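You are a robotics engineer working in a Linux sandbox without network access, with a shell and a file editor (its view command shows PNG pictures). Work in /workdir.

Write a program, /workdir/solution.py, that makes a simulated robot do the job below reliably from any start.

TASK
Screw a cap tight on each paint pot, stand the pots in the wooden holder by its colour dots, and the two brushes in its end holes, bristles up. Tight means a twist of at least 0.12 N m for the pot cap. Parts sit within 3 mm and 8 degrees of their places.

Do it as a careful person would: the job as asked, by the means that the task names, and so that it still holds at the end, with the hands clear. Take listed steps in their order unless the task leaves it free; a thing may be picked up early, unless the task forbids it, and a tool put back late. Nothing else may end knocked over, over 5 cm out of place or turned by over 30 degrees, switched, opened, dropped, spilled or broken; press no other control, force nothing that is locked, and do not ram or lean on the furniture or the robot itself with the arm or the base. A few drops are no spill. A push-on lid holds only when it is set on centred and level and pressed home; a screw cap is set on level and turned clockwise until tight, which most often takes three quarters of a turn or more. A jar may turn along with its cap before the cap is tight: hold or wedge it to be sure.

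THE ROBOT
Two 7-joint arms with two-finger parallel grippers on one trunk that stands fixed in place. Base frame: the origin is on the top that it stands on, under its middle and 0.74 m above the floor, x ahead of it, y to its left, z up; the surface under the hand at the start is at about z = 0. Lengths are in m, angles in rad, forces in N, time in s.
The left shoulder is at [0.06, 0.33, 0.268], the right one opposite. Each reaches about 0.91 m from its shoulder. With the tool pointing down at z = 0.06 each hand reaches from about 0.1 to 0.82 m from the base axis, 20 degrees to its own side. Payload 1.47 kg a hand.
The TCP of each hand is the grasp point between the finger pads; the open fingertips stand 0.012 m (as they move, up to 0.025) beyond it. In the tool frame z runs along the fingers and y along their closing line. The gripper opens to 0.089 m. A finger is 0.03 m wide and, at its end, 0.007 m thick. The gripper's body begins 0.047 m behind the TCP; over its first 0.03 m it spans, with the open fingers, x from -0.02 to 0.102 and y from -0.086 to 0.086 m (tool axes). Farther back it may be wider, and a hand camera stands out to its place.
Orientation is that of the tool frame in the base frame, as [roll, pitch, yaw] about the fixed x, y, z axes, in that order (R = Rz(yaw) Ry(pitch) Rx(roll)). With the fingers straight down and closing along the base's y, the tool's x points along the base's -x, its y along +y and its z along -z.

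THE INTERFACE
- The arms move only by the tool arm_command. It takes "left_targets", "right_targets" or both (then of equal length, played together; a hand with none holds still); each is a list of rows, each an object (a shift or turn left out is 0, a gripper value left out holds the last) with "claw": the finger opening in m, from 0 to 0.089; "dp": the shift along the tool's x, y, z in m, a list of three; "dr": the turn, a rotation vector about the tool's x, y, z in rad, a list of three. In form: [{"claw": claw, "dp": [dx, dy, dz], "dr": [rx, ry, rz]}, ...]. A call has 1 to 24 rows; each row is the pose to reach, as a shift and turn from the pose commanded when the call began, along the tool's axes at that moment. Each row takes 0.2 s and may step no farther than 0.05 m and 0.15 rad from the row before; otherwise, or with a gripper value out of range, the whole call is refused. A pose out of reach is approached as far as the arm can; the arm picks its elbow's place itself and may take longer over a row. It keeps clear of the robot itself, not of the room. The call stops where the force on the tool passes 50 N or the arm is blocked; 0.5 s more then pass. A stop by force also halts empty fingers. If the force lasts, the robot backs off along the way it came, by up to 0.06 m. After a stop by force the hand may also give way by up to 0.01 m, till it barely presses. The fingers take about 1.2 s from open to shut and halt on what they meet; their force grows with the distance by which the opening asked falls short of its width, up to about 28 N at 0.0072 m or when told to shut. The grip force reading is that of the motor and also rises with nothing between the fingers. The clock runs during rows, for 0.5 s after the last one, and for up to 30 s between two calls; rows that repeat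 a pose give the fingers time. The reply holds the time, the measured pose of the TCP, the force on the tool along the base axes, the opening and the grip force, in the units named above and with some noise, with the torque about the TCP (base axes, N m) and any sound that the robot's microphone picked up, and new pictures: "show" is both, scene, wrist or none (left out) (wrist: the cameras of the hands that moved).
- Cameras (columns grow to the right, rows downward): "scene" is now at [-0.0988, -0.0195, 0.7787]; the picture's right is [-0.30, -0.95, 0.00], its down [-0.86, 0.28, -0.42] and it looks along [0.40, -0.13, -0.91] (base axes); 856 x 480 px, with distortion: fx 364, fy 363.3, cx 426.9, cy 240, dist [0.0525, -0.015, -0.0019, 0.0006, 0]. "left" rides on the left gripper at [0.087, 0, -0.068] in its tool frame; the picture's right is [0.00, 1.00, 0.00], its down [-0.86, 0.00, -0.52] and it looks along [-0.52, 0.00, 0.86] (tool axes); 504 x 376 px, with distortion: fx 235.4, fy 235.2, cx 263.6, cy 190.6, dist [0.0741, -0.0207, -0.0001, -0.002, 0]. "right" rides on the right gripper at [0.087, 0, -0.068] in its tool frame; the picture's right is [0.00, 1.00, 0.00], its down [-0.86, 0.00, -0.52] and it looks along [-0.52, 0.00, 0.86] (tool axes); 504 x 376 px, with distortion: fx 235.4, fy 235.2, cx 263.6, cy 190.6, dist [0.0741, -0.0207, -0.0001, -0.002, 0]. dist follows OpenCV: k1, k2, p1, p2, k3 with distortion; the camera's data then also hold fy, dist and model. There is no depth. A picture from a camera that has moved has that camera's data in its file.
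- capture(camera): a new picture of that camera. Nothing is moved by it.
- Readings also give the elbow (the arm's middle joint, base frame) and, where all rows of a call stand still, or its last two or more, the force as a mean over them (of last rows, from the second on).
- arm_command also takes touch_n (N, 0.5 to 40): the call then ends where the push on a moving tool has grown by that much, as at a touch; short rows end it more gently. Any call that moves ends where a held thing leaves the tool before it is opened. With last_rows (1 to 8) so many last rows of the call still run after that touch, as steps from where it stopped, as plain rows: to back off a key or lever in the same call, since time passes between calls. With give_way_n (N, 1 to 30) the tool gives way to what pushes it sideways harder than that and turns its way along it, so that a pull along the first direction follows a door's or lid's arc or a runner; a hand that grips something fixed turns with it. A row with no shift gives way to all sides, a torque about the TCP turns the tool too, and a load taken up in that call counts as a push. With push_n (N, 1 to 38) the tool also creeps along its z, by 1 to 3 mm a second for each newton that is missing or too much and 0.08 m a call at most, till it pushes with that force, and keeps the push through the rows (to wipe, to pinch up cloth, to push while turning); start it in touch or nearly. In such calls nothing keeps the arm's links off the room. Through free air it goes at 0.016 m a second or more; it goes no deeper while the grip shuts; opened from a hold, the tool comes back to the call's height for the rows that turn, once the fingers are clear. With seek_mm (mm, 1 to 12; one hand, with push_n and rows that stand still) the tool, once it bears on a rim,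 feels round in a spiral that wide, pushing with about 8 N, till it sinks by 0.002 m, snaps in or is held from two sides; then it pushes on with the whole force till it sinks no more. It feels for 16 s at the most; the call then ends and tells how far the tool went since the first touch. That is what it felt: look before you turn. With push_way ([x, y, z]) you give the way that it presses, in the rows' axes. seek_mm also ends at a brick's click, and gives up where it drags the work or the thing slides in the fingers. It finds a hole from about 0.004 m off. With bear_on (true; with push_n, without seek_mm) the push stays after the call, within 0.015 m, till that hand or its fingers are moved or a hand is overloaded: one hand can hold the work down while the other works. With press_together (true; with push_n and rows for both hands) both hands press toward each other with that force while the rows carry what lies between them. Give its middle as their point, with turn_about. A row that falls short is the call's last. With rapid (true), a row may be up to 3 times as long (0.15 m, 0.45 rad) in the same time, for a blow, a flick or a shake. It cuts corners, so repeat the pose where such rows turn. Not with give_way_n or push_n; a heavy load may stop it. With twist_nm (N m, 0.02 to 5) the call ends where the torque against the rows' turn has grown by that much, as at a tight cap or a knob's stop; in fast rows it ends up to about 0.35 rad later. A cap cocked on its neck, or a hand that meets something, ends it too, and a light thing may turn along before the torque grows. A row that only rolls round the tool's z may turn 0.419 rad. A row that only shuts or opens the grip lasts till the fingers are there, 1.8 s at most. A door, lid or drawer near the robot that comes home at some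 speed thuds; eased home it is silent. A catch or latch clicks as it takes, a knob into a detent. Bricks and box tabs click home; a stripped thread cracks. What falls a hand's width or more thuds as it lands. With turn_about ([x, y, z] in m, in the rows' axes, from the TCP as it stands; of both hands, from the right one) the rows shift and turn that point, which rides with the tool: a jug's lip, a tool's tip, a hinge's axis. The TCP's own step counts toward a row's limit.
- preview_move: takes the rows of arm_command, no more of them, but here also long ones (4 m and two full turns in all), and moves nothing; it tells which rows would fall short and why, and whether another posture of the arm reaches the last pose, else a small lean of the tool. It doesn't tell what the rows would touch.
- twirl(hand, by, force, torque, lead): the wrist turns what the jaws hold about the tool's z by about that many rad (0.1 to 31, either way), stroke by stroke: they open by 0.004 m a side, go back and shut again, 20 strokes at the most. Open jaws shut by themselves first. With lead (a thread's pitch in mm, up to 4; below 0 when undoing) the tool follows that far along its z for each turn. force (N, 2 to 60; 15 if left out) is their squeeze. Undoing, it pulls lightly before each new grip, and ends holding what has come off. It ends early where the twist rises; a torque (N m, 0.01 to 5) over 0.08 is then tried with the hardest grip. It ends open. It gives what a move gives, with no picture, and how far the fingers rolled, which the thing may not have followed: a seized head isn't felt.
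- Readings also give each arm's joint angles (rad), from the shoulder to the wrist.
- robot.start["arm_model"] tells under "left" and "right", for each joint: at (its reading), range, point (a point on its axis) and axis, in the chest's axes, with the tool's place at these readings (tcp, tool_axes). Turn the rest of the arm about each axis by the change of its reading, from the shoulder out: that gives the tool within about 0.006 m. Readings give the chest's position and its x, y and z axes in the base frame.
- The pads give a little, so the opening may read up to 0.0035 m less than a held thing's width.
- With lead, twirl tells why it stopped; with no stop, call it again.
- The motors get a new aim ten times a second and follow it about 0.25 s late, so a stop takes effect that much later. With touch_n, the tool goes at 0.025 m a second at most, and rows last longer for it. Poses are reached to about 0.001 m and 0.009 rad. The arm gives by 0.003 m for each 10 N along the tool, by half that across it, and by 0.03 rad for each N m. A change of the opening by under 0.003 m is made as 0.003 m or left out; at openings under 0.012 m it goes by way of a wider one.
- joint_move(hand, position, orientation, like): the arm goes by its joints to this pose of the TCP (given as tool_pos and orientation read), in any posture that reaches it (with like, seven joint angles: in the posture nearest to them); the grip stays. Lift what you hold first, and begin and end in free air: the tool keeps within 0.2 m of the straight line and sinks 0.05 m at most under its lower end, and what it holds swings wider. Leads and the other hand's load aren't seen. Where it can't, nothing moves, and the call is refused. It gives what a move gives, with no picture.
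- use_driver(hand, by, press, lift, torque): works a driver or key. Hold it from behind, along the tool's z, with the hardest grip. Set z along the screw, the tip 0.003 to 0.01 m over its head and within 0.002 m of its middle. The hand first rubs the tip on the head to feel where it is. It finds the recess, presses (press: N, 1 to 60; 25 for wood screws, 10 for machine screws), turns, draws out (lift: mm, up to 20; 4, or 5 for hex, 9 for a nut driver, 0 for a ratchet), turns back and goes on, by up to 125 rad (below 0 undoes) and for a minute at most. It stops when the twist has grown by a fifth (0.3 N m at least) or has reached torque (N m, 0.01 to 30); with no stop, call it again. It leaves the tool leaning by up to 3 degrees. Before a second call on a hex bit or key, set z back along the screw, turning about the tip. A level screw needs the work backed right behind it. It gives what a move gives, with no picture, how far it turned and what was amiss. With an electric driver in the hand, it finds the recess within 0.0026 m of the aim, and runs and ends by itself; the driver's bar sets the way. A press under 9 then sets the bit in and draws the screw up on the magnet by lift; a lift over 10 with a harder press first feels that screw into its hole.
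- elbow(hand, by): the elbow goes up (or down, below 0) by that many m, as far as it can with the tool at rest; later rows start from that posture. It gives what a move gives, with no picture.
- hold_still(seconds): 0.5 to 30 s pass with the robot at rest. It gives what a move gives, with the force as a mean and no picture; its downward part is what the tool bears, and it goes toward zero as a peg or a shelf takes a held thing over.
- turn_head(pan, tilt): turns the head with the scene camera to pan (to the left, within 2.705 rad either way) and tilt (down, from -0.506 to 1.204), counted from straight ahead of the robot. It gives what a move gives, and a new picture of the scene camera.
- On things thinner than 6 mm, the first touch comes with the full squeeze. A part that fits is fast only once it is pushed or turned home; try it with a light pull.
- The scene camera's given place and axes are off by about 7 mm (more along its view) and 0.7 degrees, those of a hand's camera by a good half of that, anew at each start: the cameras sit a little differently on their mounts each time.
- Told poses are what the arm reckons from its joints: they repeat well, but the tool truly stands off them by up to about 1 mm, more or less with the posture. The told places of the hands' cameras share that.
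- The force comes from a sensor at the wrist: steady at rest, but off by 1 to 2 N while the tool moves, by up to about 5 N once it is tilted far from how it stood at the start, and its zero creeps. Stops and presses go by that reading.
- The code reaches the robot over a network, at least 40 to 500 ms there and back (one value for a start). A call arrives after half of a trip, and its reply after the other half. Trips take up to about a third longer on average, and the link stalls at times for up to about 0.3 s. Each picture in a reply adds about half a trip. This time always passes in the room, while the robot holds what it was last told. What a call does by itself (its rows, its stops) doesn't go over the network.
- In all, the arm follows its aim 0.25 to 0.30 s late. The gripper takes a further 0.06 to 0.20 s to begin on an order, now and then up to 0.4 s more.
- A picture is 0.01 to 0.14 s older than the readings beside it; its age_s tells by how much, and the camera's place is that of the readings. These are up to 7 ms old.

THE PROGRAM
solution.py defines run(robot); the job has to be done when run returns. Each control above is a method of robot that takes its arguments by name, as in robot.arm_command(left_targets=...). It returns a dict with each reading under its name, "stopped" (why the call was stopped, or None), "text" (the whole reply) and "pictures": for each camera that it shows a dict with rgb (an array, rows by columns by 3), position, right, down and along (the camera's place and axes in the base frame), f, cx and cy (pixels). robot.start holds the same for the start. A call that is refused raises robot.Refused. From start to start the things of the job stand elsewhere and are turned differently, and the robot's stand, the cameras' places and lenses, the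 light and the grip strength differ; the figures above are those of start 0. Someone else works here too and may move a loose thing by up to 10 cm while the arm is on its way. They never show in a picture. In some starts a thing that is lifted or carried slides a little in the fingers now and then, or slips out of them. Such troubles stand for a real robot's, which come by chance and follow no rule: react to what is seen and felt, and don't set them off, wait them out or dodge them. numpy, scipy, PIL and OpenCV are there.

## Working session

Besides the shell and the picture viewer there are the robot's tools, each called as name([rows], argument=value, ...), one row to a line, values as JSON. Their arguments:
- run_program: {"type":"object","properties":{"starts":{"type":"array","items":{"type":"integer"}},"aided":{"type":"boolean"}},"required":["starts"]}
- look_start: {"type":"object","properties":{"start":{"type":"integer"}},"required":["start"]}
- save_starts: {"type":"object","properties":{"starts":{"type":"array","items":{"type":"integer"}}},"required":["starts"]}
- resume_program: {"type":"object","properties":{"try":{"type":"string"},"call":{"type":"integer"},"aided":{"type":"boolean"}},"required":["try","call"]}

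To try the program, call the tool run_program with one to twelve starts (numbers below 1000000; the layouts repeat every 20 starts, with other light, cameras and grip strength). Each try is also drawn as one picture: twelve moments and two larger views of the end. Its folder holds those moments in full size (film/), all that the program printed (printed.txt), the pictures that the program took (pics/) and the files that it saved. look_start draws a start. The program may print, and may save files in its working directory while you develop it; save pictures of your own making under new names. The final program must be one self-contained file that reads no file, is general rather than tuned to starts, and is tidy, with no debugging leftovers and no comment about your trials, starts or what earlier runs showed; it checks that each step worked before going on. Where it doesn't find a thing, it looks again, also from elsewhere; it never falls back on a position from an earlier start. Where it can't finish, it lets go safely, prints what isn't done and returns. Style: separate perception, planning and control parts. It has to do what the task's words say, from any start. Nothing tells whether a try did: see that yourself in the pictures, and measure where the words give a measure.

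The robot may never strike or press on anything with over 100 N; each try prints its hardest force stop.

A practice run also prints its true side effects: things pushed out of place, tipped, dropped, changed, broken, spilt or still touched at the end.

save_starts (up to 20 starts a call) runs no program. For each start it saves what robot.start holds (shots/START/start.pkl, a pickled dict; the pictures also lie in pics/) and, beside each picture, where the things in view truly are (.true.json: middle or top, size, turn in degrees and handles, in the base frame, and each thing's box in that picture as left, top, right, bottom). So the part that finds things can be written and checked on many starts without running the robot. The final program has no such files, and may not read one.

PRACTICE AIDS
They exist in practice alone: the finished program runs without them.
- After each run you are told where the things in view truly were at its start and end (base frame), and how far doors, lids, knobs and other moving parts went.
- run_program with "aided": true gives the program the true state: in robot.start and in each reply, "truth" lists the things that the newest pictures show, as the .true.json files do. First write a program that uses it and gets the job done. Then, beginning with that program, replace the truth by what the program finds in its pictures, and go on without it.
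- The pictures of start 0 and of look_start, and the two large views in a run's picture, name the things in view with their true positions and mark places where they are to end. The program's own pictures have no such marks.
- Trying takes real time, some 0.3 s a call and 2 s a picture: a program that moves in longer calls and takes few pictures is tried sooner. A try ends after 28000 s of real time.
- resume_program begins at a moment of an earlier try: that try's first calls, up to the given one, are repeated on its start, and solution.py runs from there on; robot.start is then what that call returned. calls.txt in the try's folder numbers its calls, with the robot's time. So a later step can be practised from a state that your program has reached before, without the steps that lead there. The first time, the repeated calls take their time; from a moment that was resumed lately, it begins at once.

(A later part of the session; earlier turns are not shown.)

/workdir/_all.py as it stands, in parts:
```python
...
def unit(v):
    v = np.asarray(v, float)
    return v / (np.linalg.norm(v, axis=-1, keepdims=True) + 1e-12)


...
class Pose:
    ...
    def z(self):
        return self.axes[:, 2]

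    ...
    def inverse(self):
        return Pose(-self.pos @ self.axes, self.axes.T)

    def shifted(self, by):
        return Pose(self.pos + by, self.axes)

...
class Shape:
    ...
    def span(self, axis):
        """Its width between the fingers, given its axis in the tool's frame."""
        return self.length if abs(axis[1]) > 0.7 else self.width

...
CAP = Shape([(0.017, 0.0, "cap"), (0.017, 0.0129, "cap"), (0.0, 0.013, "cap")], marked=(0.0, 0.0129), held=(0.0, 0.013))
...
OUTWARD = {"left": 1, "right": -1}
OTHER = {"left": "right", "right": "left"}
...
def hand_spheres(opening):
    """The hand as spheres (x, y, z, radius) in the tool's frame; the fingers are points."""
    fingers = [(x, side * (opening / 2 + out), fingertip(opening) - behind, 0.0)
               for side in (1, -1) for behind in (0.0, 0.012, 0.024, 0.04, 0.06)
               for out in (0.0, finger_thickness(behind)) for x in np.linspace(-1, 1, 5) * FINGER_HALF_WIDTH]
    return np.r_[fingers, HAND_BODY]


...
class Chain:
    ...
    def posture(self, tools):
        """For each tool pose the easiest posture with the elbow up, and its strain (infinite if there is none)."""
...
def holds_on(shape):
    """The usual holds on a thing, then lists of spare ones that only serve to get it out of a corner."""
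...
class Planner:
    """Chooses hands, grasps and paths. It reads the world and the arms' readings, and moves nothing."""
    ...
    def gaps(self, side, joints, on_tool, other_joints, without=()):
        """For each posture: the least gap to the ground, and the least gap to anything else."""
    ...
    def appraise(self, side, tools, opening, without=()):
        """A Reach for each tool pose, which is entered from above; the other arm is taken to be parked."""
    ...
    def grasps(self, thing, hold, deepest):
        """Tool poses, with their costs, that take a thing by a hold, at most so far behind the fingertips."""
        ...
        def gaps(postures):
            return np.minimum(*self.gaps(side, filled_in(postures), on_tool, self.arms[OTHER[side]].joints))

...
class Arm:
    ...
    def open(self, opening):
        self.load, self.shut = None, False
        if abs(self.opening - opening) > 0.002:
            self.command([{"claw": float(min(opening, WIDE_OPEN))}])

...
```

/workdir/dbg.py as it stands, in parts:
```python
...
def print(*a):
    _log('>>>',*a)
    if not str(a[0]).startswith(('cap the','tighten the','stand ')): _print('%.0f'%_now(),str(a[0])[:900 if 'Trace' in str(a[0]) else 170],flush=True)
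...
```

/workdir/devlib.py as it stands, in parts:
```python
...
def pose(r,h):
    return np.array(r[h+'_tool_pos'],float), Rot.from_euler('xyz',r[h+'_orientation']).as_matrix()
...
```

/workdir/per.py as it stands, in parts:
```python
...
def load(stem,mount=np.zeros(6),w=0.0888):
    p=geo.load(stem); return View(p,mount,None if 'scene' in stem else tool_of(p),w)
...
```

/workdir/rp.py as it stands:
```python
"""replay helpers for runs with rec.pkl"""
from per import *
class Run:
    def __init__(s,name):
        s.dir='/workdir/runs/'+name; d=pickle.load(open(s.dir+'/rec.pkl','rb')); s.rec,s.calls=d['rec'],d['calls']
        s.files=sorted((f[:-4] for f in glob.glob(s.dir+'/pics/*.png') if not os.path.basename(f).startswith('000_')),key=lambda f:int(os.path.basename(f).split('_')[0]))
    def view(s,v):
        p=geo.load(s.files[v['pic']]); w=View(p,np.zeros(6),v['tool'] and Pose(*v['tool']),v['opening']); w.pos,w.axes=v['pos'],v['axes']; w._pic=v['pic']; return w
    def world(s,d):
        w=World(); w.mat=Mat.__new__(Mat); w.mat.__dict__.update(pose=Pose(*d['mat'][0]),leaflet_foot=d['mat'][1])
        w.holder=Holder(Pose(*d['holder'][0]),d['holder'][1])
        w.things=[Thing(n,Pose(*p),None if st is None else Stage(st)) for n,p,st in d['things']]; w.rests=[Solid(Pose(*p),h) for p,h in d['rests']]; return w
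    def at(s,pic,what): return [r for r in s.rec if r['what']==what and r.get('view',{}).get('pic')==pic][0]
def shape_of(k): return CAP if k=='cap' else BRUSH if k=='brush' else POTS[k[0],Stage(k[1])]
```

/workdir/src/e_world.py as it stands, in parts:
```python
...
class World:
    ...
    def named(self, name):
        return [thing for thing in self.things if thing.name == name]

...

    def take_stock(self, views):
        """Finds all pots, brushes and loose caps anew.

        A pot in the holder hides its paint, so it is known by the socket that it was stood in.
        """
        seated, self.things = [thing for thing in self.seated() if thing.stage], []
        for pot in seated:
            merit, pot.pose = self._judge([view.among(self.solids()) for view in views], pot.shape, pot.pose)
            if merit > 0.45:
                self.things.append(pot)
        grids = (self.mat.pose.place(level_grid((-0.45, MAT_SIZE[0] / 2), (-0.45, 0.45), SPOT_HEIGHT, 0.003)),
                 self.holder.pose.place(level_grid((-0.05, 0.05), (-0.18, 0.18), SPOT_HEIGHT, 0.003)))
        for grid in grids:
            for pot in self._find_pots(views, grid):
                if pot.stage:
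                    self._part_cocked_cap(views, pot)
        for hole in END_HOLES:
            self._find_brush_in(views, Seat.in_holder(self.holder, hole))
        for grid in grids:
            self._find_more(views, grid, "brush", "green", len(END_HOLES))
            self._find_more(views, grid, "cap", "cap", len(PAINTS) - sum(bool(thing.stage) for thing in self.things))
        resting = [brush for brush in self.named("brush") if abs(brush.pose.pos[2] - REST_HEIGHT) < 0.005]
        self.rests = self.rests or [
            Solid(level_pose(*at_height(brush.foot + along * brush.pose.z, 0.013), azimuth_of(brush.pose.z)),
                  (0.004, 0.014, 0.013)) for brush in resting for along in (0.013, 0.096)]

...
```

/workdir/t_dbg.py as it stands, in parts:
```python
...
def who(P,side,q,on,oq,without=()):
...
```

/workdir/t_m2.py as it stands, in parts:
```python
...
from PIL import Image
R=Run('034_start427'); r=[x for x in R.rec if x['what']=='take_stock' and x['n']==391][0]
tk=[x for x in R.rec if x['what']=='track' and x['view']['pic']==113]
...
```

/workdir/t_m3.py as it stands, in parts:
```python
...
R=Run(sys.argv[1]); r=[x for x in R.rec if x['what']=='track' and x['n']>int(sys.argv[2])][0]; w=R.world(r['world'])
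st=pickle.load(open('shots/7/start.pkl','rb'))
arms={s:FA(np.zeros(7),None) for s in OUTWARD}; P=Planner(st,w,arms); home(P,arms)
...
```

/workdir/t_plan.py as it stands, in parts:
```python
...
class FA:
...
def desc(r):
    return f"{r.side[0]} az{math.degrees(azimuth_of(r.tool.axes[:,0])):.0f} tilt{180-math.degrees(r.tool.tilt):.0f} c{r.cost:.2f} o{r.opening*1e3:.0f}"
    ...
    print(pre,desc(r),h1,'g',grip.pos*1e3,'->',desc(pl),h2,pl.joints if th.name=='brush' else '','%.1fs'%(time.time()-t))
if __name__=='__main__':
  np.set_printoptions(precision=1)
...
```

run_program(starts=[1000,1021,1042,1063,1084,1105,1126,1147,1168,1189,1210,1231])

```text
start 1000: the program ran to its end; ended at 1202 s after 662 calls; force stops 0; side effects: none; picture: runs/036_start1000/film.png
truly, at the start (base frame, m): paint pot middle [0.409, -0.159, 0.031], turned -90.0 degrees; paint pot middle [0.406, 0.054, 0.031], turned 86.0 degrees; paint pot middle [0.395, -0.312, 0.031], turned 163.0 degrees; paint pot middle [0.409, -0.091, 0.031], turned -80.0 degrees; paint pot middle [0.409, -0.227, 0.031], turned -103.0 degrees; paint pot middle [0.389, -0.009, 0.031], turned -54.0 degrees; chubby brush middle [0.308, 0.11, 0.025], turned -90.0 degrees; chubby brush middle [0.308, -0.36, 0.025], turned -90.0 degrees; pot cap middle [0.1, 0.038, 0.007], turned -102.0 degrees; pot cap middle [0.214, -0.023, 0.016], turned 130.0 degrees; pot cap middle [0.156, -0.115, 0.016], turned -64.0 degrees; pot cap middle [0.159, -0.193, 0.016], turned 94.0 degrees; pot cap middle [0.239, -0.24, 0.016], turned 5.0 degrees; pot cap middle [0.179, -0.282, 0.016], turned 7.0 degrees; paints leaflet middle [0.571, -0.125, 0.142], turned -90.0 degrees; paints project board middle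 [0.412, -0.125, 0.013], turned -90.0 degrees
truly, at the end (base frame, m): paint pot middle [0.315, -0.018, 0.037], turned 2.0 degrees; paint pot middle [0.315, -0.06, 0.037], turned 88.0 degrees; paint pot middle [0.316, -0.103, 0.037], turned -77.0 degrees; paint pot middle [0.316, -0.144, 0.037], turned -49.0 degrees; paint pot middle [0.316, -0.186, 0.037], turned -27.0 degrees; paint pot middle [0.315, -0.228, 0.037], turned -53.0 degrees; chubby brush middle [0.314, 0.025, 0.086], turned 165.0 degrees; chubby brush middle [0.316, -0.272, 0.086], turned 15.0 degrees; pot cap middle [0.315, -0.06, 0.055], turned 66.0 degrees; pot cap middle [0.315, -0.228, 0.055], turned -64.0 degrees; pot cap middle [0.316, -0.144, 0.055], turned 178.0 degrees; pot cap middle [0.315, -0.018, 0.055], turned 35.0 degrees; pot cap middle [0.316, -0.186, 0.055], turned -85.0 degrees; pot cap middle [0.316, -0.103, 0.055], turned 22.0 degrees; blue tape gun middle [0.263, 0.577, 0.029], turned 5.0 degrees
cap the yellow pot
tighten the yellow pot
cap the orange pot
tighten the orange pot
cap the red pot
tighten the red pot
cap the pink pot
tighten the pink pot
cap the blue pot
tighten the blue pot
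cap the brown pot
tighten the brown pot
stand the yellow pot in the holder
stand the orange pot in the holder
stand the red pot in the holder
stand the pink pot in the holder
stand the blue pot in the holder
stand the brown pot in the holder
stand a brush in the first end hole
stand a brush in the second end hole
all done

start 1021: the program ran to its end; ended at 1118 s after 641 calls; force stops 0; side effects: none; picture: runs/036_start1021/film.png
truly, at the start (base frame, m): paint pot middle [0.459, -0.109, 0.031], turned -90.0 degrees; paint pot middle [0.459, 0.096, 0.031], turned -86.0 degrees; paint pot middle [0.459, -0.246, 0.031], turned -97.0 degrees; paint pot middle [0.473, -0.056, 0.031], turned -125.0 degrees; paint pot middle [0.425, -0.186, 0.031], turned 108.0 degrees; paint pot middle [0.438, 0.041, 0.031], turned -74.0 degrees; chubby brush middle [0.358, 0.16, 0.025], turned -90.0 degrees; chubby brush middle [0.358, -0.31, 0.025], turned -90.0 degrees; pot cap middle [0.193, 0.132, 0.014], turned -142.0 degrees; pot cap middle [0.253, 0.01, 0.016], turned 84.0 degrees; pot cap middle [0.219, -0.042, 0.016], turned -93.0 degrees; pot cap middle [0.273, -0.111, 0.016], turned -141.0 degrees; pot cap middle [0.205, -0.127, 0.016], turned 169.0 degrees; pot cap middle [0.206, -0.27, 0.016], turned 15.0 degrees; paint holder middle [0.357, -0.075, 0.021], turned -90.0 degrees; paints project board middle [0.462, -0.075, 0.013], turned -90.0 degrees
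truly, at the end (base frame, m): paint pot middle [0.365, 0.03, 0.037], turned -29.0 degrees; paint pot middle [0.364, -0.011, 0.037], turned -72.0 degrees; paint pot middle [0.365, -0.053, 0.037], turned 8.0 degrees; paint pot middle [0.365, -0.096, 0.037], turned -95.0 degrees; paint pot middle [0.365, -0.137, 0.037], turned -176.0 degrees; paint pot middle [0.365, -0.179, 0.037], turned -74.0 degrees; chubby brush middle [0.364, 0.073, 0.086], turned 165.0 degrees; chubby brush middle [0.365, -0.223, 0.086], turned 15.0 degrees; pot cap middle [0.364, -0.011, 0.055], turned -12.0 degrees; pot cap middle [0.365, -0.179, 0.055], turned -81.0 degrees; pot cap middle [0.365, -0.096, 0.055], turned 73.0 degrees; pot cap middle [0.365, 0.03, 0.055], turned 69.0 degrees; pot cap middle [0.365, -0.137, 0.055], turned 80.0 degrees; pot cap middle [0.365, -0.053, 0.055], turned -30.0 degrees; blue tape gun middle [0.313, 0.627, 0.029], turned 5.0 degrees
cap the yellow pot
tighten the yellow pot
cap the orange pot
tighten the orange pot
cap the red pot
tighten the red pot
cap the pink pot
tighten the pink pot
cap the blue pot
tighten the blue pot
cap the brown pot
tighten the brown pot
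stand the yellow pot in the holder
stand the orange pot in the holder
stand the red pot in the holder
stand the pink pot in the holder
stand the blue pot in the holder
stand the brown pot in the holder
stand a brush in the first end hole
stand a brush in the second end hole
all done

start 1042: the program ran to its end; ended at 1329 s after 761 calls; force stops 0; side effects: none; picture: runs/036_start1042/film.png
truly, at the start (base frame, m): paint pot middle [0.488, -0.05, 0.031], turned 131.0 degrees; paint pot middle [0.459, 0.146, 0.031], turned -86.0 degrees; paint pot middle [0.427, -0.19, 0.031], turned 155.0 degrees; paint pot middle [0.485, 0.018, 0.031], turned 61.0 degrees; paint pot middle [0.459, -0.127, 0.031], turned -103.0 degrees; paint pot middle [0.459, 0.078, 0.031], turned -74.0 degrees; chubby brush middle [0.358, 0.21, 0.025], turned -90.0 degrees; chubby brush middle [0.358, -0.26, 0.025], turned -90.0 degrees; pot cap middle [0.216, 0.144, 0.016], turned -179.0 degrees; pot cap middle [0.231, 0.077, 0.016], turned 107.0 degrees; pot cap middle [0.289, -0.003, 0.016], turned -79.0 degrees; pot cap middle [0.291, -0.068, 0.016], turned -174.0 degrees; pot cap middle [0.241, -0.125, 0.016], turned 16.0 degrees; pot cap middle [0.282, -0.209, 0.016], turned -152.0 degrees; paints leaflet middle [0.621, -0.025, 0.142], turned -90.0 degrees; paint holder middle [0.357, -0.025, 0.021], turned -90.0 degrees
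truly, at the end (base frame, m): paint pot middle [0.367, 0.079, 0.037], turned 117.0 degrees; paint pot middle [0.365, 0.038, 0.037], turned -69.0 degrees; paint pot middle [0.367, -0.005, 0.037], turned -110.0 degrees; paint pot middle [0.366, -0.047, 0.037], turned 90.0 degrees; paint pot middle [0.366, -0.089, 0.037], turned -57.0 degrees; paint pot middle [0.367, -0.131, 0.037], turned -44.0 degrees; chubby brush middle [0.366, 0.123, 0.086], turned 179.0 degrees; chubby brush middle [0.366, -0.173, 0.086], turned 31.0 degrees; pot cap middle [0.365, 0.038, 0.055], turned -12.0 degrees; pot cap middle [0.367, -0.131, 0.055], turned -58.0 degrees; pot cap middle [0.366, -0.047, 0.055], turned 114.0 degrees; pot cap middle [0.367, 0.079, 0.055], turned -23.0 degrees; pot cap middle [0.366, -0.089, 0.055], turned -102.0 degrees; pot cap middle [0.367, -0.005, 0.055], turned 109.0 degrees; blue tape gun middle [0.313, 0.677, 0.029], turned 5.0 degrees
cap the yellow pot
tighten the yellow pot
cap the orange pot
tighten the orange pot
cap the red pot
tighten the red pot
cap the pink pot
setback while trying to cap the pink pot: the pink pot is not where it was
cap the pink pot
tighten the pink pot
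cap the blue pot
tighten the blue pot
cap the brown pot
tighten the brown pot
stand the yellow pot in the holder
stand the orange pot in the holder
stand the red pot in the holder
stand the pink pot in the holder
stand the blue pot in the holder
stand the brown pot in the holder
stand a brush in the first end hole
stand a brush in the second end hole
stand the yellow pot in the holder
all done

start 1063: the program ran to its end; ended at 1038 s after 664 calls; force stops 0; side effects: none; picture: runs/036_start1063/film.png
truly, at the start (base frame, m): paint pot middle [0.409, -0.059, 0.031], turned -90.0 degrees; paint pot middle [0.41, 0.162, 0.031], turned 25.0 degrees; paint pot middle [0.382, -0.19, 0.031], turned 17.0 degrees; paint pot middle [0.409, 0.009, 0.031], turned -80.0 degrees; paint pot middle [0.409, -0.127, 0.031], turned -103.0 degrees; paint pot middle [0.414, 0.092, 0.031], turned -101.0 degrees; chubby brush middle [0.308, 0.21, 0.025], turned -90.0 degrees; chubby brush middle [0.308, -0.26, 0.025], turned -90.0 degrees; pot cap middle [0.137, 0.168, 0.012], turned -175.0 degrees; pot cap middle [0.133, 0.019, 0.011], turned -33.0 degrees; pot cap middle [0.204, 0.009, 0.016], turned 170.0 degrees; pot cap middle [0.23, -0.051, 0.016], turned -138.0 degrees; pot cap middle [0.167, -0.079, 0.016], turned -115.0 degrees; pot cap middle [0.206, -0.195, 0.016], turned -70.0 degrees; paints leaflet middle [0.571, -0.025, 0.142], turned -90.0 degrees; paints project board middle [0.412, -0.025, 0.013], turned -90.0 degrees
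truly, at the end (base frame, m): paint pot middle [0.314, 0.08, 0.037], turned -60.0 degrees; paint pot middle [0.315, 0.04, 0.037], turned 43.0 degrees; paint pot middle [0.315, -0.004, 0.037], turned 106.0 degrees; paint pot middle [0.315, -0.046, 0.037], turned -81.0 degrees; paint pot middle [0.315, -0.088, 0.037], turned -58.0 degrees; paint pot middle [0.314, -0.129, 0.037], turned -85.0 degrees; chubby brush middle [0.315, 0.124, 0.086], turned 165.0 degrees; chubby brush middle [0.313, -0.173, 0.086], turned 32.0 degrees; pot cap middle [0.315, 0.04, 0.055], turned -37.0 degrees; pot cap middle [0.314, -0.129, 0.055], turned 121.0 degrees; pot cap middle [0.315, -0.046, 0.055], turned -25.0 degrees; pot cap middle [0.314, 0.08, 0.055], turned 57.0 degrees; pot cap middle [0.315, -0.088, 0.055], turned 141.0 degrees; pot cap middle [0.315, -0.004, 0.055], turned -145.0 degrees; blue tape gun middle [0.263, 0.677, 0.029], turned 5.0 degrees
cap the yellow pot
tighten the yellow pot
cap the orange pot
tighten the orange pot
cap the red pot
tighten the red pot
cap the pink pot
tighten the pink pot
cap the blue pot
tighten the blue pot
cap the brown pot
tighten the brown pot
stand the yellow pot in the holder
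stand the orange pot in the holder
stand the red pot in the holder
stand the pink pot in the holder
stand the blue pot in the holder
stand the brown pot in the holder
stand a brush in the first end hole
stand a brush in the second end hole
all done

start 1084: the program ran to its end; ended at 1204 s after 765 calls; force stops 0; side effects: none; picture: runs/036_start1084/film.png
truly, at the start (base frame, m): paint pot middle [0.438, -0.055, 0.031], turned -177.0 degrees; paint pot middle [0.448, 0.143, 0.031], turned 170.0 degrees; paint pot middle [0.478, -0.242, 0.031], turned 81.0 degrees; paint pot middle [0.431, 0.011, 0.031], turned -45.0 degrees; paint pot middle [0.433, -0.129, 0.031], turned 10.0 degrees; paint pot middle [0.422, 0.091, 0.031], turned 99.0 degrees; chubby brush middle [0.358, 0.21, 0.025], turned -90.0 degrees; chubby brush middle [0.358, -0.26, 0.025], turned -90.0 degrees; pot cap middle [0.193, 0.189, 0.014], turned 149.0 degrees; pot cap middle [0.233, 0.079, 0.016], turned -116.0 degrees; pot cap middle [0.254, 0.009, 0.016], turned 170.0 degrees; pot cap middle [0.188, -0.053, 0.013], turned -140.0 degrees; pot cap middle [0.191, -0.161, 0.013], turned 33.0 degrees; pot cap middle [0.231, -0.223, 0.016], turned -24.0 degrees; paints leaflet middle [0.621, -0.025, 0.142], turned -90.0 degrees; paint holder middle [0.357, -0.025, 0.021], turned -90.0 degrees
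truly, at the end (base frame, m): paint pot middle [0.366, 0.081, 0.037], turned -131.0 degrees; paint pot middle [0.366, 0.04, 0.037], turned 36.0 degrees; paint pot middle [0.366, -0.002, 0.037], turned 112.0 degrees; paint pot middle [0.366, -0.045, 0.037], turned -65.0 degrees; paint pot middle [0.365, -0.087, 0.037], turned -149.0 degrees; paint pot middle [0.367, -0.129, 0.037], turned -95.0 degrees; chubby brush middle [0.365, 0.124, 0.086], turned 175.0 degrees; chubby brush middle [0.366, -0.172, 0.086], turned 30.0 degrees; pot cap middle [0.366, 0.04, 0.055], turned -45.0 degrees; pot cap middle [0.367, -0.129, 0.055], turned -146.0 degrees; pot cap middle [0.366, -0.045, 0.055], turned -45.0 degrees; pot cap middle [0.366, 0.081, 0.055], turned 10.0 degrees; pot cap middle [0.365, -0.087, 0.055], turned 66.0 degrees; pot cap middle [0.366, -0.002, 0.055], turned -143.0 degrees; blue tape gun middle [0.313, 0.677, 0.029], turned 5.0 degrees
cap the yellow pot
tighten the yellow pot
cap the orange pot
tighten the orange pot
cap the red pot
tighten the red pot
cap the pink pot
tighten the pink pot
cap the blue pot
tighten the blue pot
cap the brown pot
tighten the brown pot
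stand the yellow pot in the holder
stand the orange pot in the holder
stand the red pot in the holder
stand the pink pot in the holder
stand the blue pot in the holder
setback while trying to stand the blue pot in the holder: the blue pot slipped out of the fingers
stand the blue pot in the holder
stand the brown pot in the holder
stand a brush in the first end hole
stand a brush in the second end hole
all done

start 1105: the program ran to its end; ended at 1123 s after 690 calls; force stops 0; side effects: none; picture: runs/036_start1105/film.png
truly, at the start (base frame, m): paint pot middle [0.459, -0.059, 0.031], turned -90.0 degrees; paint pot middle [0.459, 0.146, 0.031], turned -86.0 degrees; paint pot middle [0.433, -0.19, 0.031], turned -18.0 degrees; paint pot middle [0.459, 0.009, 0.031], turned -80.0 degrees; paint pot middle [0.459, -0.128, 0.031], turned -103.0 degrees; paint pot middle [0.471, 0.088, 0.031], turned -57.0 degrees; chubby brush middle [0.358, 0.21, 0.025], turned -90.0 degrees; chubby brush middle [0.358, -0.26, 0.025], turned -90.0 degrees; pot cap middle [0.255, 0.193, 0.016], turned -85.0 degrees; pot cap middle [0.203, 0.089, 0.016], turned 121.0 degrees; pot cap middle [0.282, 0.056, 0.016], turned -150.0 degrees; pot cap middle [0.257, -0.059, 0.016], turned -150.0 degrees; pot cap middle [0.237, -0.134, 0.016], turned -169.0 degrees; pot cap middle [0.256, -0.195, 0.016], turned -70.0 degrees; paints leaflet middle [0.621, -0.025, 0.142], turned -90.0 degrees; paints project board middle [0.462, -0.025, 0.013], turned -90.0 degrees
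truly, at the end (base frame, m): paint pot middle [0.365, 0.079, 0.037], turned 150.0 degrees; paint pot middle [0.365, 0.038, 0.037], turned -55.0 degrees; paint pot middle [0.366, -0.005, 0.037], turned 59.0 degrees; paint pot middle [0.365, -0.047, 0.037], turned -105.0 degrees; paint pot middle [0.365, -0.088, 0.037], turned 138.0 degrees; paint pot middle [0.364, -0.131, 0.037], turned -41.0 degrees; chubby brush middle [0.365, 0.123, 0.086], turned 180.0 degrees; chubby brush middle [0.365, -0.173, 0.086], turned 31.0 degrees; pot cap middle [0.365, 0.038, 0.055], turned 111.0 degrees; pot cap middle [0.365, -0.047, 0.055], turned -116.0 degrees; pot cap middle [0.364, -0.131, 0.055], turned 76.0 degrees; pot cap middle [0.365, 0.079, 0.055], turned -105.0 degrees; pot cap middle [0.365, -0.088, 0.055], turned -93.0 degrees; pot cap middle [0.366, -0.005, 0.055], turned -158.0 degrees; blue tape gun middle [0.314, 0.677, 0.029], turned 5.0 degrees
cap the yellow pot
tighten the yellow pot
cap the orange pot
tighten the orange pot
cap the red pot
tighten the red pot
cap the pink pot
setback while trying to cap the pink pot: the pink pot is not where it was
cap the pink pot
tighten the pink pot
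cap the blue pot
tighten the blue pot
cap the brown pot
tighten the brown pot
stand the yellow pot in the holder
stand the orange pot in the holder
stand the red pot in the holder
stand the pink pot in the holder
stand the blue pot in the holder
stand the brown pot in the holder
stand a brush in the first end hole
stand a brush in the second end hole
all done

start 1126: the program ran to its end; ended at 1160 s after 694 calls; force stops 0; side effects: none; picture: runs/036_start1126/film.png
truly, at the start (base frame, m): paint pot middle [0.475, -0.072, 0.031], turned -58.0 degrees; paint pot middle [0.434, 0.122, 0.031], turned 171.0 degrees; paint pot middle [0.483, -0.226, 0.031], turned 148.0 degrees; paint pot middle [0.459, 0.009, 0.031], turned -80.0 degrees; paint pot middle [0.459, -0.128, 0.031], turned -103.0 degrees; paint pot middle [0.446, 0.066, 0.031], turned 15.0 degrees; chubby brush middle [0.358, 0.21, 0.025], turned -90.0 degrees; chubby brush middle [0.358, -0.26, 0.025], turned -90.0 degrees; pot cap middle [0.154, 0.212, 0.007], turned -24.0 degrees; pot cap middle [0.264, 0.077, 0.016], turned 130.0 degrees; pot cap middle [0.287, 0.008, 0.016], turned -105.0 degrees; pot cap middle [0.257, -0.059, 0.016], turned -150.0 degrees; pot cap middle [0.188, -0.106, 0.013], turned 166.0 degrees; pot cap middle [0.241, -0.185, 0.016], turned 55.0 degrees; paint holder middle [0.357, -0.025, 0.021], turned -90.0 degrees; paints leaflet middle [0.621, -0.025, 0.142], turned -90.0 degrees
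truly, at the end (base frame, m): paint pot middle [0.365, 0.081, 0.037], turned -62.0 degrees; paint pot middle [0.363, 0.039, 0.037], turned 51.0 degrees; paint pot middle [0.365, -0.002, 0.037], turned 111.0 degrees; paint pot middle [0.365, -0.045, 0.037], turned -65.0 degrees; paint pot middle [0.364, -0.086, 0.037], turned 48.0 degrees; paint pot middle [0.365, -0.128, 0.037], turned -119.0 degrees; chubby brush middle [0.363, 0.124, 0.086], turned 180.0 degrees; chubby brush middle [0.364, -0.172, 0.086], turned 29.0 degrees; pot cap middle [0.363, 0.039, 0.055], turned 5.0 degrees; pot cap middle [0.365, -0.128, 0.055], turned -169.0 degrees; pot cap middle [0.365, -0.045, 0.055], turned 89.0 degrees; pot cap middle [0.365, 0.081, 0.055], turned 10.0 degrees; pot cap middle [0.364, -0.086, 0.055], turned 169.0 degrees; pot cap middle [0.365, -0.002, 0.055], turned -117.0 degrees; blue tape gun middle [0.314, 0.677, 0.029], turned 5.0 degrees
cap the yellow pot
tighten the yellow pot
cap the orange pot
tighten the orange pot
cap the red pot
tighten the red pot
cap the pink pot
tighten the pink pot
cap the blue pot
tighten the blue pot
cap the brown pot
tighten the brown pot
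stand the yellow pot in the holder
stand the orange pot in the holder
stand the red pot in the holder
stand the pink pot in the holder
stand the blue pot in the holder
stand the brown pot in the holder
stand a brush in the first end hole
stand a brush in the second end hole
all done

start 1147: the program ran to its end; ended at 1463 s after 764 calls; force stops 0; side effects: none; picture: runs/036_start1147/film.png
truly, at the start (base frame, m): paint pot middle [0.409, -0.159, 0.031], turned -90.0 degrees; paint pot middle [0.381, 0.049, 0.031], turned 127.0 degrees; paint pot middle [0.409, -0.296, 0.031], turned -97.0 degrees; paint pot middle [0.409, -0.091, 0.031], turned -80.0 degrees; paint pot middle [0.409, -0.227, 0.031], turned -103.0 degrees; paint pot middle [0.409, -0.022, 0.031], turned -74.0 degrees; chubby brush middle [0.308, 0.11, 0.025], turned -90.0 degrees; chubby brush middle [0.308, -0.36, 0.025], turned -90.0 degrees; pot cap middle [0.15, 0.031, 0.016], turned -51.0 degrees; pot cap middle [0.181, -0.04, 0.016], turned -166.0 degrees; pot cap middle [0.239, -0.094, 0.016], turned 160.0 degrees; pot cap middle [0.138, -0.211, 0.012], turned 173.0 degrees; pot cap middle [0.201, -0.232, 0.016], turned 134.0 degrees; pot cap middle [0.137, -0.27, 0.012], turned 4.0 degrees; paints leaflet middle [0.571, -0.125, 0.142], turned -90.0 degrees; paint holder middle [0.307, -0.125, 0.021], turned -90.0 degrees
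truly, at the end (base frame, m): paint pot middle [0.315, -0.019, 0.037], turned -14.0 degrees; paint pot middle [0.315, -0.062, 0.037], turned 7.0 degrees; paint pot middle [0.315, -0.104, 0.037], turned 9.0 degrees; paint pot middle [0.315, -0.145, 0.037], turned -19.0 degrees; paint pot middle [0.315, -0.188, 0.037], turned -28.0 degrees; paint pot middle [0.313, -0.229, 0.037], turned -58.0 degrees; chubby brush middle [0.314, 0.023, 0.086], turned 165.0 degrees; chubby brush middle [0.315, -0.272, 0.086], turned 15.0 degrees; pot cap middle [0.315, -0.062, 0.055], turned -20.0 degrees; pot cap middle [0.313, -0.229, 0.055], turned 60.0 degrees; pot cap middle [0.315, -0.145, 0.055], turned 25.0 degrees; pot cap middle [0.315, -0.019, 0.055], turned 87.0 degrees; pot cap middle [0.315, -0.188, 0.055], turned 45.0 degrees; pot cap middle [0.315, -0.104, 0.055], turned 114.0 degrees; blue tape gun middle [0.263, 0.577, 0.029], turned 5.0 degrees
cap the yellow pot
tighten the yellow pot
cap the orange pot
tighten the orange pot
cap the red pot
setback while trying to cap the red pot: there is no way to move the cap
cap the red pot
setback while trying to cap the red pot: there is no way to move the cap
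cap the red pot
setback while trying to cap the red pot: there is no way to move the cap
cap the red pot
setback while trying to cap the red pot: there is no way to move the cap
cap the red pot
tighten the red pot
cap the pink pot
tighten the pink pot
cap the blue pot
tighten the blue pot
cap the brown pot
tighten the brown pot
stand the yellow pot in the holder
stand the orange pot in the holder
stand the red pot in the holder
stand the pink pot in the holder
stand the blue pot in the holder
stand the brown pot in the holder
stand a brush in the first end hole
stand a brush in the second end hole
all done

start 1168: the program ran to its end; ended at 1237 s after 674 calls; force stops 0; side effects: none; picture: runs/036_start1168/film.png
truly, at the start (base frame, m): paint pot middle [0.379, -0.021, 0.031], turned 85.0 degrees; paint pot middle [0.417, 0.238, 0.031], turned 141.0 degrees; paint pot middle [0.435, -0.195, 0.031], turned -32.0 degrees; paint pot middle [0.435, 0.06, 0.031], turned 126.0 degrees; paint pot middle [0.409, -0.077, 0.031], turned -103.0 degrees; paint pot middle [0.44, 0.133, 0.031], turned 167.0 degrees; chubby brush middle [0.308, 0.26, 0.025], turned -90.0 degrees; chubby brush middle [0.308, -0.21, 0.025], turned -90.0 degrees; pot cap middle [0.182, 0.207, 0.016], turned -169.0 degrees; pot cap middle [0.142, 0.128, 0.014], turned -100.0 degrees; pot cap middle [0.239, 0.08, 0.016], turned -95.0 degrees; pot cap middle [0.238, -0.017, 0.016], turned -98.0 degrees; pot cap middle [0.221, -0.129, 0.016], turned -95.0 degrees; pot cap middle [0.149, -0.158, 0.016], turned -145.0 degrees; paints leaflet middle [0.571, 0.025, 0.142], turned -90.0 degrees; paints project board middle [0.412, 0.025, 0.013], turned -90.0 degrees
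truly, at the end (base frame, m): paint pot middle [0.313, 0.131, 0.037], turned 131.0 degrees; paint pot middle [0.314, 0.089, 0.037], turned 157.0 degrees; paint pot middle [0.313, 0.047, 0.037], turned -76.0 degrees; paint pot middle [0.313, 0.004, 0.037], turned 135.0 degrees; paint pot middle [0.313, -0.037, 0.037], turned -13.0 degrees; paint pot middle [0.313, -0.079, 0.037], turned 174.0 degrees; chubby brush middle [0.313, 0.173, 0.086], turned 180.0 degrees; chubby brush middle [0.313, -0.122, 0.086], turned 45.0 degrees; pot cap middle [0.314, 0.089, 0.055], turned 11.0 degrees; pot cap middle [0.313, -0.079, 0.055], turned -139.0 degrees; pot cap middle [0.313, 0.004, 0.055], turned 64.0 degrees; pot cap middle [0.313, 0.131, 0.055], turned 113.0 degrees; pot cap middle [0.313, -0.037, 0.055], turned -170.0 degrees; pot cap middle [0.313, 0.047, 0.055], turned 21.0 degrees; blue tape gun middle [0.263, 0.727, 0.029], turned 5.0 degrees
cap the yellow pot
tighten the yellow pot
cap the orange pot
tighten the orange pot
cap the red pot
tighten the red pot
cap the pink pot
tighten the pink pot
cap the blue pot
tighten the blue pot
cap the brown pot
tighten the brown pot
stand the yellow pot in the holder
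stand the orange pot in the holder
stand the red pot in the holder
stand the pink pot in the holder
stand the blue pot in the holder
stand the brown pot in the holder
stand a brush in the first end hole
stand a brush in the second end hole
all done

start 1189: the program ran to its end; ended at 1276 s after 696 calls; force stops 0; side effects: none; picture: runs/036_start1189/film.png
truly, at the start (base frame, m): paint pot middle [0.459, -0.109, 0.031], turned -90.0 degrees; paint pot middle [0.481, 0.125, 0.031], turned -33.0 degrees; paint pot middle [0.459, -0.231, 0.031], turned 114.0 degrees; paint pot middle [0.459, -0.041, 0.031], turned -80.0 degrees; paint pot middle [0.459, -0.177, 0.031], turned -103.0 degrees; paint pot middle [0.459, 0.028, 0.031], turned -74.0 degrees; chubby brush middle [0.358, 0.16, 0.025], turned -90.0 degrees; chubby brush middle [0.358, -0.31, 0.025], turned -90.0 degrees; pot cap middle [0.24, 0.132, 0.016], turned 44.0 degrees; pot cap middle [0.287, 0.045, 0.016], turned 170.0 degrees; pot cap middle [0.216, -0.001, 0.016], turned 160.0 degrees; pot cap middle [0.257, -0.109, 0.016], turned -150.0 degrees; pot cap middle [0.265, -0.177, 0.016], turned -110.0 degrees; pot cap middle [0.221, -0.243, 0.016], turned -152.0 degrees; paint holder middle [0.357, -0.075, 0.021], turned -90.0 degrees; paints leaflet middle [0.621, -0.075, 0.142], turned -90.0 degrees
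truly, at the end (base frame, m): paint pot middle [0.365, 0.032, 0.037], turned -29.0 degrees; paint pot middle [0.364, -0.009, 0.037], turned -94.0 degrees; paint pot middle [0.365, -0.051, 0.037], turned -169.0 degrees; paint pot middle [0.364, -0.093, 0.037], turned -33.0 degrees; paint pot middle [0.366, -0.135, 0.037], turned -58.0 degrees; paint pot middle [0.367, -0.177, 0.037], turned -113.0 degrees; chubby brush middle [0.363, 0.076, 0.086], turned 165.0 degrees; chubby brush middle [0.366, -0.22, 0.086], turned 16.0 degrees; pot cap middle [0.364, -0.009, 0.055], turned 133.0 degrees; pot cap middle [0.367, -0.177, 0.055], turned -35.0 degrees; pot cap middle [0.364, -0.093, 0.055], turned -3.0 degrees; pot cap middle [0.365, 0.032, 0.055], turned 76.0 degrees; pot cap middle [0.366, -0.135, 0.055], turned 131.0 degrees; pot cap middle [0.365, -0.051, 0.055], turned 136.0 degrees; blue tape gun middle [0.313, 0.627, 0.029], turned 5.0 degrees
cap the yellow pot
tighten the yellow pot
cap the orange pot
tighten the orange pot
cap the red pot
tighten the red pot
cap the pink pot
tighten the pink pot
cap the blue pot
tighten the blue pot
cap the brown pot
tighten the brown pot
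stand the yellow pot in the holder
stand the orange pot in the holder
stand the red pot in the holder
stand the pink pot in the holder
stand the blue pot in the holder
stand the brown pot in the holder
stand a brush in the first end hole
stand a brush in the second end hole
all done

start 1210: the program ran to its end; ended at 1114 s after 696 calls; force stops 0; side effects: none; picture: runs/036_start1210/film.png
truly, at the start (base frame, m): paint pot middle [0.459, -0.059, 0.031], turned -90.0 degrees; paint pot middle [0.48, 0.133, 0.031], turned 63.0 degrees; paint pot middle [0.487, -0.224, 0.031], turned 98.0 degrees; paint pot middle [0.427, 0.007, 0.031], turned 57.0 degrees; paint pot middle [0.459, -0.127, 0.031], turned -103.0 degrees; paint pot middle [0.459, 0.078, 0.031], turned -74.0 degrees; chubby brush middle [0.358, 0.21, 0.025], turned -90.0 degrees; chubby brush middle [0.358, -0.26, 0.025], turned -90.0 degrees; pot cap middle [0.285, 0.142, 0.016], turned 46.0 degrees; pot cap middle [0.264, 0.077, 0.016], turned 130.0 degrees; pot cap middle [0.192, 0.052, 0.014], turned 161.0 degrees; pot cap middle [0.192, -0.056, 0.014], turned 8.0 degrees; pot cap middle [0.188, -0.168, 0.013], turned 173.0 degrees; pot cap middle [0.243, -0.201, 0.016], turned -5.0 degrees; paint holder middle [0.357, -0.025, 0.021], turned -90.0 degrees; paints leaflet middle [0.621, -0.025, 0.142], turned -90.0 degrees
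truly, at the end (base frame, m): paint pot middle [0.364, 0.081, 0.037], turned -43.0 degrees; paint pot middle [0.364, 0.039, 0.037], turned 82.0 degrees; paint pot middle [0.365, -0.003, 0.037], turned 43.0 degrees; paint pot middle [0.365, -0.046, 0.037], turned 104.0 degrees; paint pot middle [0.363, -0.087, 0.037], turned 3.0 degrees; paint pot middle [0.365, -0.13, 0.037], turned -58.0 degrees; chubby brush middle [0.364, 0.124, 0.086], turned 178.0 degrees; chubby brush middle [0.364, -0.173, 0.086], turned 31.0 degrees; pot cap middle [0.364, 0.039, 0.055], turned -100.0 degrees; pot cap middle [0.365, -0.13, 0.055], turned -34.0 degrees; pot cap middle [0.365, -0.046, 0.055], turned 150.0 degrees; pot cap middle [0.364, 0.081, 0.055], turned -78.0 degrees; pot cap middle [0.363, -0.087, 0.055], turned 147.0 degrees; pot cap middle [0.365, -0.003, 0.055], turned 165.0 degrees; blue tape gun middle [0.313, 0.677, 0.029], turned 5.0 degrees
cap the yellow pot
tighten the yellow pot
cap the orange pot
tighten the orange pot
cap the red pot
tighten the red pot
cap the pink pot
tighten the pink pot
cap the blue pot
tighten the blue pot
cap the brown pot
tighten the brown pot
stand the yellow pot in the holder
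stand the orange pot in the holder
stand the red pot in the holder
stand the pink pot in the holder
stand the blue pot in the holder
stand the brown pot in the holder
stand a brush in the first end hole
stand a brush in the second end hole
all done

start 1231: the program ran to its end; ended at 1244 s after 734 calls; force stops 0; side effects: none; picture: runs/036_start1231/film.png
truly, at the start (base frame, m): paint pot middle [0.43, -0.101, 0.031], turned 24.0 degrees; paint pot middle [0.459, 0.096, 0.031], turned -86.0 degrees; paint pot middle [0.459, -0.246, 0.031], turned -97.0 degrees; paint pot middle [0.459, -0.041, 0.031], turned -80.0 degrees; paint pot middle [0.428, -0.17, 0.031], turned 156.0 degrees; paint pot middle [0.459, 0.028, 0.031], turned -74.0 degrees; chubby brush middle [0.358, 0.16, 0.025], turned -90.0 degrees; chubby brush middle [0.358, -0.31, 0.025], turned -90.0 degrees; pot cap middle [0.203, 0.12, 0.016], turned -111.0 degrees; pot cap middle [0.217, 0.039, 0.016], turned 7.0 degrees; pot cap middle [0.192, -0.035, 0.014], turned 12.0 degrees; pot cap middle [0.201, -0.112, 0.016], turned -167.0 degrees; pot cap middle [0.191, -0.211, 0.013], turned 113.0 degrees; pot cap middle [0.19, -0.279, 0.013], turned 139.0 degrees; paint holder middle [0.357, -0.075, 0.021], turned -90.0 degrees; paints leaflet middle [0.621, -0.075, 0.142], turned -90.0 degrees
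truly, at the end (base frame, m): paint pot middle [0.365, 0.031, 0.037], turned 85.0 degrees; paint pot middle [0.364, -0.012, 0.037], turned -86.0 degrees; paint pot middle [0.365, -0.052, 0.037], turned 9.0 degrees; paint pot middle [0.366, -0.095, 0.037], turned -64.0 degrees; paint pot middle [0.366, -0.137, 0.037], turned -146.0 degrees; paint pot middle [0.365, -0.179, 0.037], turned -87.0 degrees; chubby brush middle [0.364, 0.074, 0.086], turned 165.0 degrees; chubby brush middle [0.366, -0.222, 0.086], turned 15.0 degrees; pot cap middle [0.364, -0.012, 0.055], turned 55.0 degrees; pot cap middle [0.365, -0.179, 0.055], turned 143.0 degrees; pot cap middle [0.366, -0.095, 0.055], turned -93.0 degrees; pot cap middle [0.365, 0.031, 0.055], turned 103.0 degrees; pot cap middle [0.365, -0.052, 0.055], turned 57.0 degrees; pot cap middle [0.366, -0.137, 0.055], turned 62.0 degrees; blue tape gun middle [0.313, 0.627, 0.029], turned 5.0 degrees
cap the yellow pot
tighten the yellow pot
cap the orange pot
tighten the orange pot
cap the red pot
setback while trying to cap the red pot: the right fingers shut to 0.0000 m, not on what was meant
cap the red pot
tighten the red pot
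cap the pink pot
tighten the pink pot
cap the blue pot
tighten the blue pot
cap the brown pot
tighten the brown pot
stand the yellow pot in the holder
stand the orange pot in the holder
stand the red pot in the holder
stand the pink pot in the holder
stand the blue pot in the holder
stand the brown pot in the holder
stand a brush in the first end hole
stand a brush in the second end hole
all done
```

```bash
cd /workdir && cat > t_m1.py <<'E'
from rp import *
from t_plan import FA,desc
from t_dbg import who
np.set_printoptions(precision=2,suppress=True,linewidth=200)
R=Run('034_start427'); S=[r for r in R.rec if r['what']=='take_stock']
r=[x for x in S if x['n']==391][0]; w=R.world(r['world'])
st=pickle.load(open('shots/7/start.pkl','rb'))
arms={s:FA(np.zeros(7),None) for s in OUTWARD}; P=Planner(st,w,arms)
for s in arms: arms[s].joints=P.parks[s].joints; arms[s].tool=P.parks[s].tool
cap=min(w.named('cap'),key=lambda c:c.pose.pos[0]); p0=cap.pose
if __name__=='__main__':
  for d in (0,0.001,0.002,0.003):
    cap.pose=p0.shifted(d*unit(np.array([-0.076,-0.06,0]))); print('shift',d)
    for k,holds in enumerate(holds_on(CAP)):
      G=[(h,*g) for h in holds for g in P.grasps(cap,h,0.003)]
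      if not G: continue
      for side in ['left']:
        ch=P.chains[side]; op=CAP.span(cap.pose.z@G[0][1].axes)+0.009; q,c=ch.posture([g[1] for g in G]); A=P.appraise(side,[g[1] for g in G],op,[cap])
        gr,gap=P.gaps(side,q,hand_spheres(op),P.parks[OTHER[side]].joints,[cap])
        for _,i in sorted([(-min(gr[i],gap[i]),i) for i in range(len(G)) if np.isfinite(c[i])])[:2]: print('  ',k,G[i][0].lean,'w%.1f'%G[i][2],desc(A[i]),'gr %.1f'%(gr[i]*1e3),who(P,side,q[i],hand_spheres(op),P.parks['right'].joints,[cap]),(G[i][1].inverse()@cap.pose).pos*1e3)
E
python3 t_m1.py; grep -v "inf" runs/02[0-4]_start7/log.txt 2>/dev/null | grep "^.*left [678]0" | cut -c1-130 | head -40
```

```text
shift 0
   0 80 w1.8 l az-172 tilt66 c2.88 o43 gr 3.1 col/-69:2 cap/-4:8 holder/-3:13 [-14.    0.   21.4]
   0 70 w1.8 l az-163 tilt56 cinf o43 gr 2.8 col/-69:-2 col/-69:19 cap/-10:22 [-14.    0.   21.4]
   1 75 w1.8 l az-167 tilt61 cinf o43 gr 2.9 col/-69:-0 cap/-4:15 col/-69:21 [-14.    0.   21.4]
   1 85 w1.1 l az179 tilt67 cinf o43 gr 1.5 holder/-4:-4 col/-64:-1 cap/-4:2 [-11.    0.   21.4]
shift 0.001
   0 80 w1.8 l az-172 tilt66 c2.98 o43 gr 3.1 col/-69:1 cap/-4:8 holder/-3:13 [-14.   -0.   21.4]
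   0 70 w1.8 l az-163 tilt56 cinf o43 gr 2.8 col/-69:-3 col/-69:18 cap/-10:22 [-14.    0.   21.4]
   1 75 w1.8 l az-167 tilt61 cinf o43 gr 2.9 col/-69:-1 cap/-4:15 col/-69:20 [-14.   -0.   21.4]
   1 85 w1.1 l az179 tilt67 cinf o43 gr 1.5 holder/-4:-3 col/-64:-2 cap/-4:2 [-11.    0.   21.4]
shift 0.002
   0 80 w1.8 l az-172 tilt66 cinf o43 gr 3.1 col/-69:0 cap/-4:8 holder/-3:14 [-14.    0.   21.4]
   0 70 w1.8 l az-163 tilt56 cinf o43 gr 2.8 col/-69:-4 col/-69:17 cap/-10:21 [-14.    0.   21.4]
   1 75 w1.8 l az-167 tilt61 cinf o43 gr 2.9 col/-69:-2 cap/-4:15 col/-69:19 [-14.    0.   21.4]
   1 85 w1.1 l az179 tilt67 cinf o43 gr 1.5 col/-64:-3 holder/-4:-3 cap/-4:1 [-11.    0.   21.4]
shift 0.003
   0 80 w1.8 l az-172 tilt66 cinf o43 gr 3.1 col/-69:-1 cap/-4:7 holder/-3:14 [-14.    0.   21.4]
   0 70 w1.8 l az-163 tilt56 cinf o43 gr 2.8 col/-69:-5 col/-69:16 cap/-10:21 [-14.    0.   21.4]
   1 75 w1.8 l az-167 tilt61 cinf o43 gr 2.9 col/-69:-3 cap/-10:14 col/-69:18 [-14.    0.   21.4]
   1 85 w1.1 l az179 tilt67 cinf o43 gr 1.5 col/-64:-4 holder/-4:-2 cap/-4:1 [-11.    0.   21.4]
left 60 15 -0.011 0.052 tilt 40 c 0.5 gr 2.5 gap -12.6 ('2', "e robot's body", '0.022')
left 60 15 -0.011 0.043 tilt 40 c 0.5 gr 2.0 gap -12.5 ('2', "e robot's body", '0.022')
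left 60 15 -0.014 0.052 tilt 40 c 0.5 gr 5.1 gap -14.8 ('2', "e robot's body", '0.026')
left 60 15 -0.014 0.043 tilt 40 c 0.5 gr 5.0 gap -14.7 ('2', "e robot's body", '0.026')
left 60 30 -0.011 0.052 tilt 43 c 0.4 gr 2.8 gap -5.1 ('2', "e robot's body", '0.012')
left 60 30 -0.011 0.043 tilt 43 c 0.4 gr 2.7 gap -6.0 ('2', "e robot's body", '0.012')
left 60 30 -0.014 0.052 tilt 43 c 0.4 gr 4.8 gap -7.4 ('2', "e robot's body", '0.015')
left 60 30 -0.014 0.043 tilt 43 c 0.4 gr 4.6 gap -8.3 ('2', "e robot's body", '0.015')
left 60 45 -0.011 0.052 tilt 47 c 0.7 gr 0.3 gap 1.8 OK
left 60 45 -0.011 0.043 tilt 47 c 0.7 gr 0.6 gap -0.2 OK
left 60 45 -0.014 0.052 tilt 47 c 0.7 gr 2.3 gap -0.4 ('2', "e robot's body", '0.006')
left 60 45 -0.014 0.043 tilt 47 c 0.7 gr 2.6 gap -2.4 ('2', "e robot's body", '0.006')
left 70 15 -0.011 0.052 tilt 50 c 0.6 gr 2.5 gap -9.5 ('2', "e robot's body", '0.015')
left 70 15 -0.011 0.043 tilt 50 c 0.6 gr 2.4 gap -9.6 ('2', "e robot's body", '0.015')
left 70 15 -0.014 0.052 tilt 50 c 0.6 gr 5.2 gap -11.4 ('2', "e robot's body", '0.018')
left 70 15 -0.014 0.043 tilt 50 c 0.6 gr 5.3 gap -11.5 ('2', "e robot's body", '0.018')
left 70 30 -0.011 0.052 tilt 52 c 0.7 gr 2.5 gap -1.9 ('2', "e robot's body", '0.006')
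left 70 30 -0.011 0.043 tilt 52 c 0.7 gr 2.5 gap -2.9 ('2', "e robot's body", '0.006')
left 70 30 -0.014 0.052 tilt 52 c 0.7 gr 4.8 gap -3.8 ('2', "e robot's body", '0.009')
left 70 30 -0.014 0.043 tilt 52 c 0.7 gr 4.8 gap -4.8 ('2', "e robot's body", '0.009')
left 70 45 -0.011 0.052 tilt 56 c 1.0 gr -0.0 gap 4.8 OK
left 70 45 -0.011 0.043 tilt 56 c 1.0 gr 0.4 gap 2.6 OK
left 70 45 -0.014 0.052 tilt 56 c 1.0 gr 2.4 gap 2.9 OK
left 70 45 -0.014 0.043 tilt 56 c 1.0 gr 2.8 gap 0.8 OK
left 80 15 -0.011 0.052 tilt 60 c 0.8 gr 2.3 gap -5.9 ('2', "e robot's body", '0.009')
left 80 15 -0.011 0.043 tilt 60 c 0.8 gr 3.1 gap -6.2 ('2', "e robot's body", '0.009')
left 80 15 -0.014 0.052 tilt 60 c 0.8 gr 5.3 gap -7.4 ('2', "e robot's body", '0.011')
left 80 15 -0.014 0.043 tilt 60 c 0.8 gr 5.7 gap -7.6 ('2', "e robot's body", '0.011')
left 80 30 -0.011 0.052 tilt 62 c 0.9 gr 2.2 gap 1.7 OK
left 80 30 -0.011 0.043 tilt 62 c 0.9 gr 2.4 gap 0.6 OK
left 80 30 -0.014 0.052 tilt 62 c 0.9 gr 4.8 gap 0.3 OK
left 80 30 -0.014 0.043 tilt 62 c 0.9 gr 5.0 gap -0.8 OK
left 80 45 -0.011 0.052 tilt 66 c 1.4 gr -0.2 gap 8.3 OK
left 80 45 -0.011 0.043 tilt 66 c 1.4 gr 0.4 gap 6.1 OK
left 80 45 -0.014 0.052 tilt 66 c 1.3 gr 2.4 gap 6.9 OK
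left 80 45 -0.014 0.043 tilt 66 c 1.3 gr 3.0 gap 4.7 OK
```

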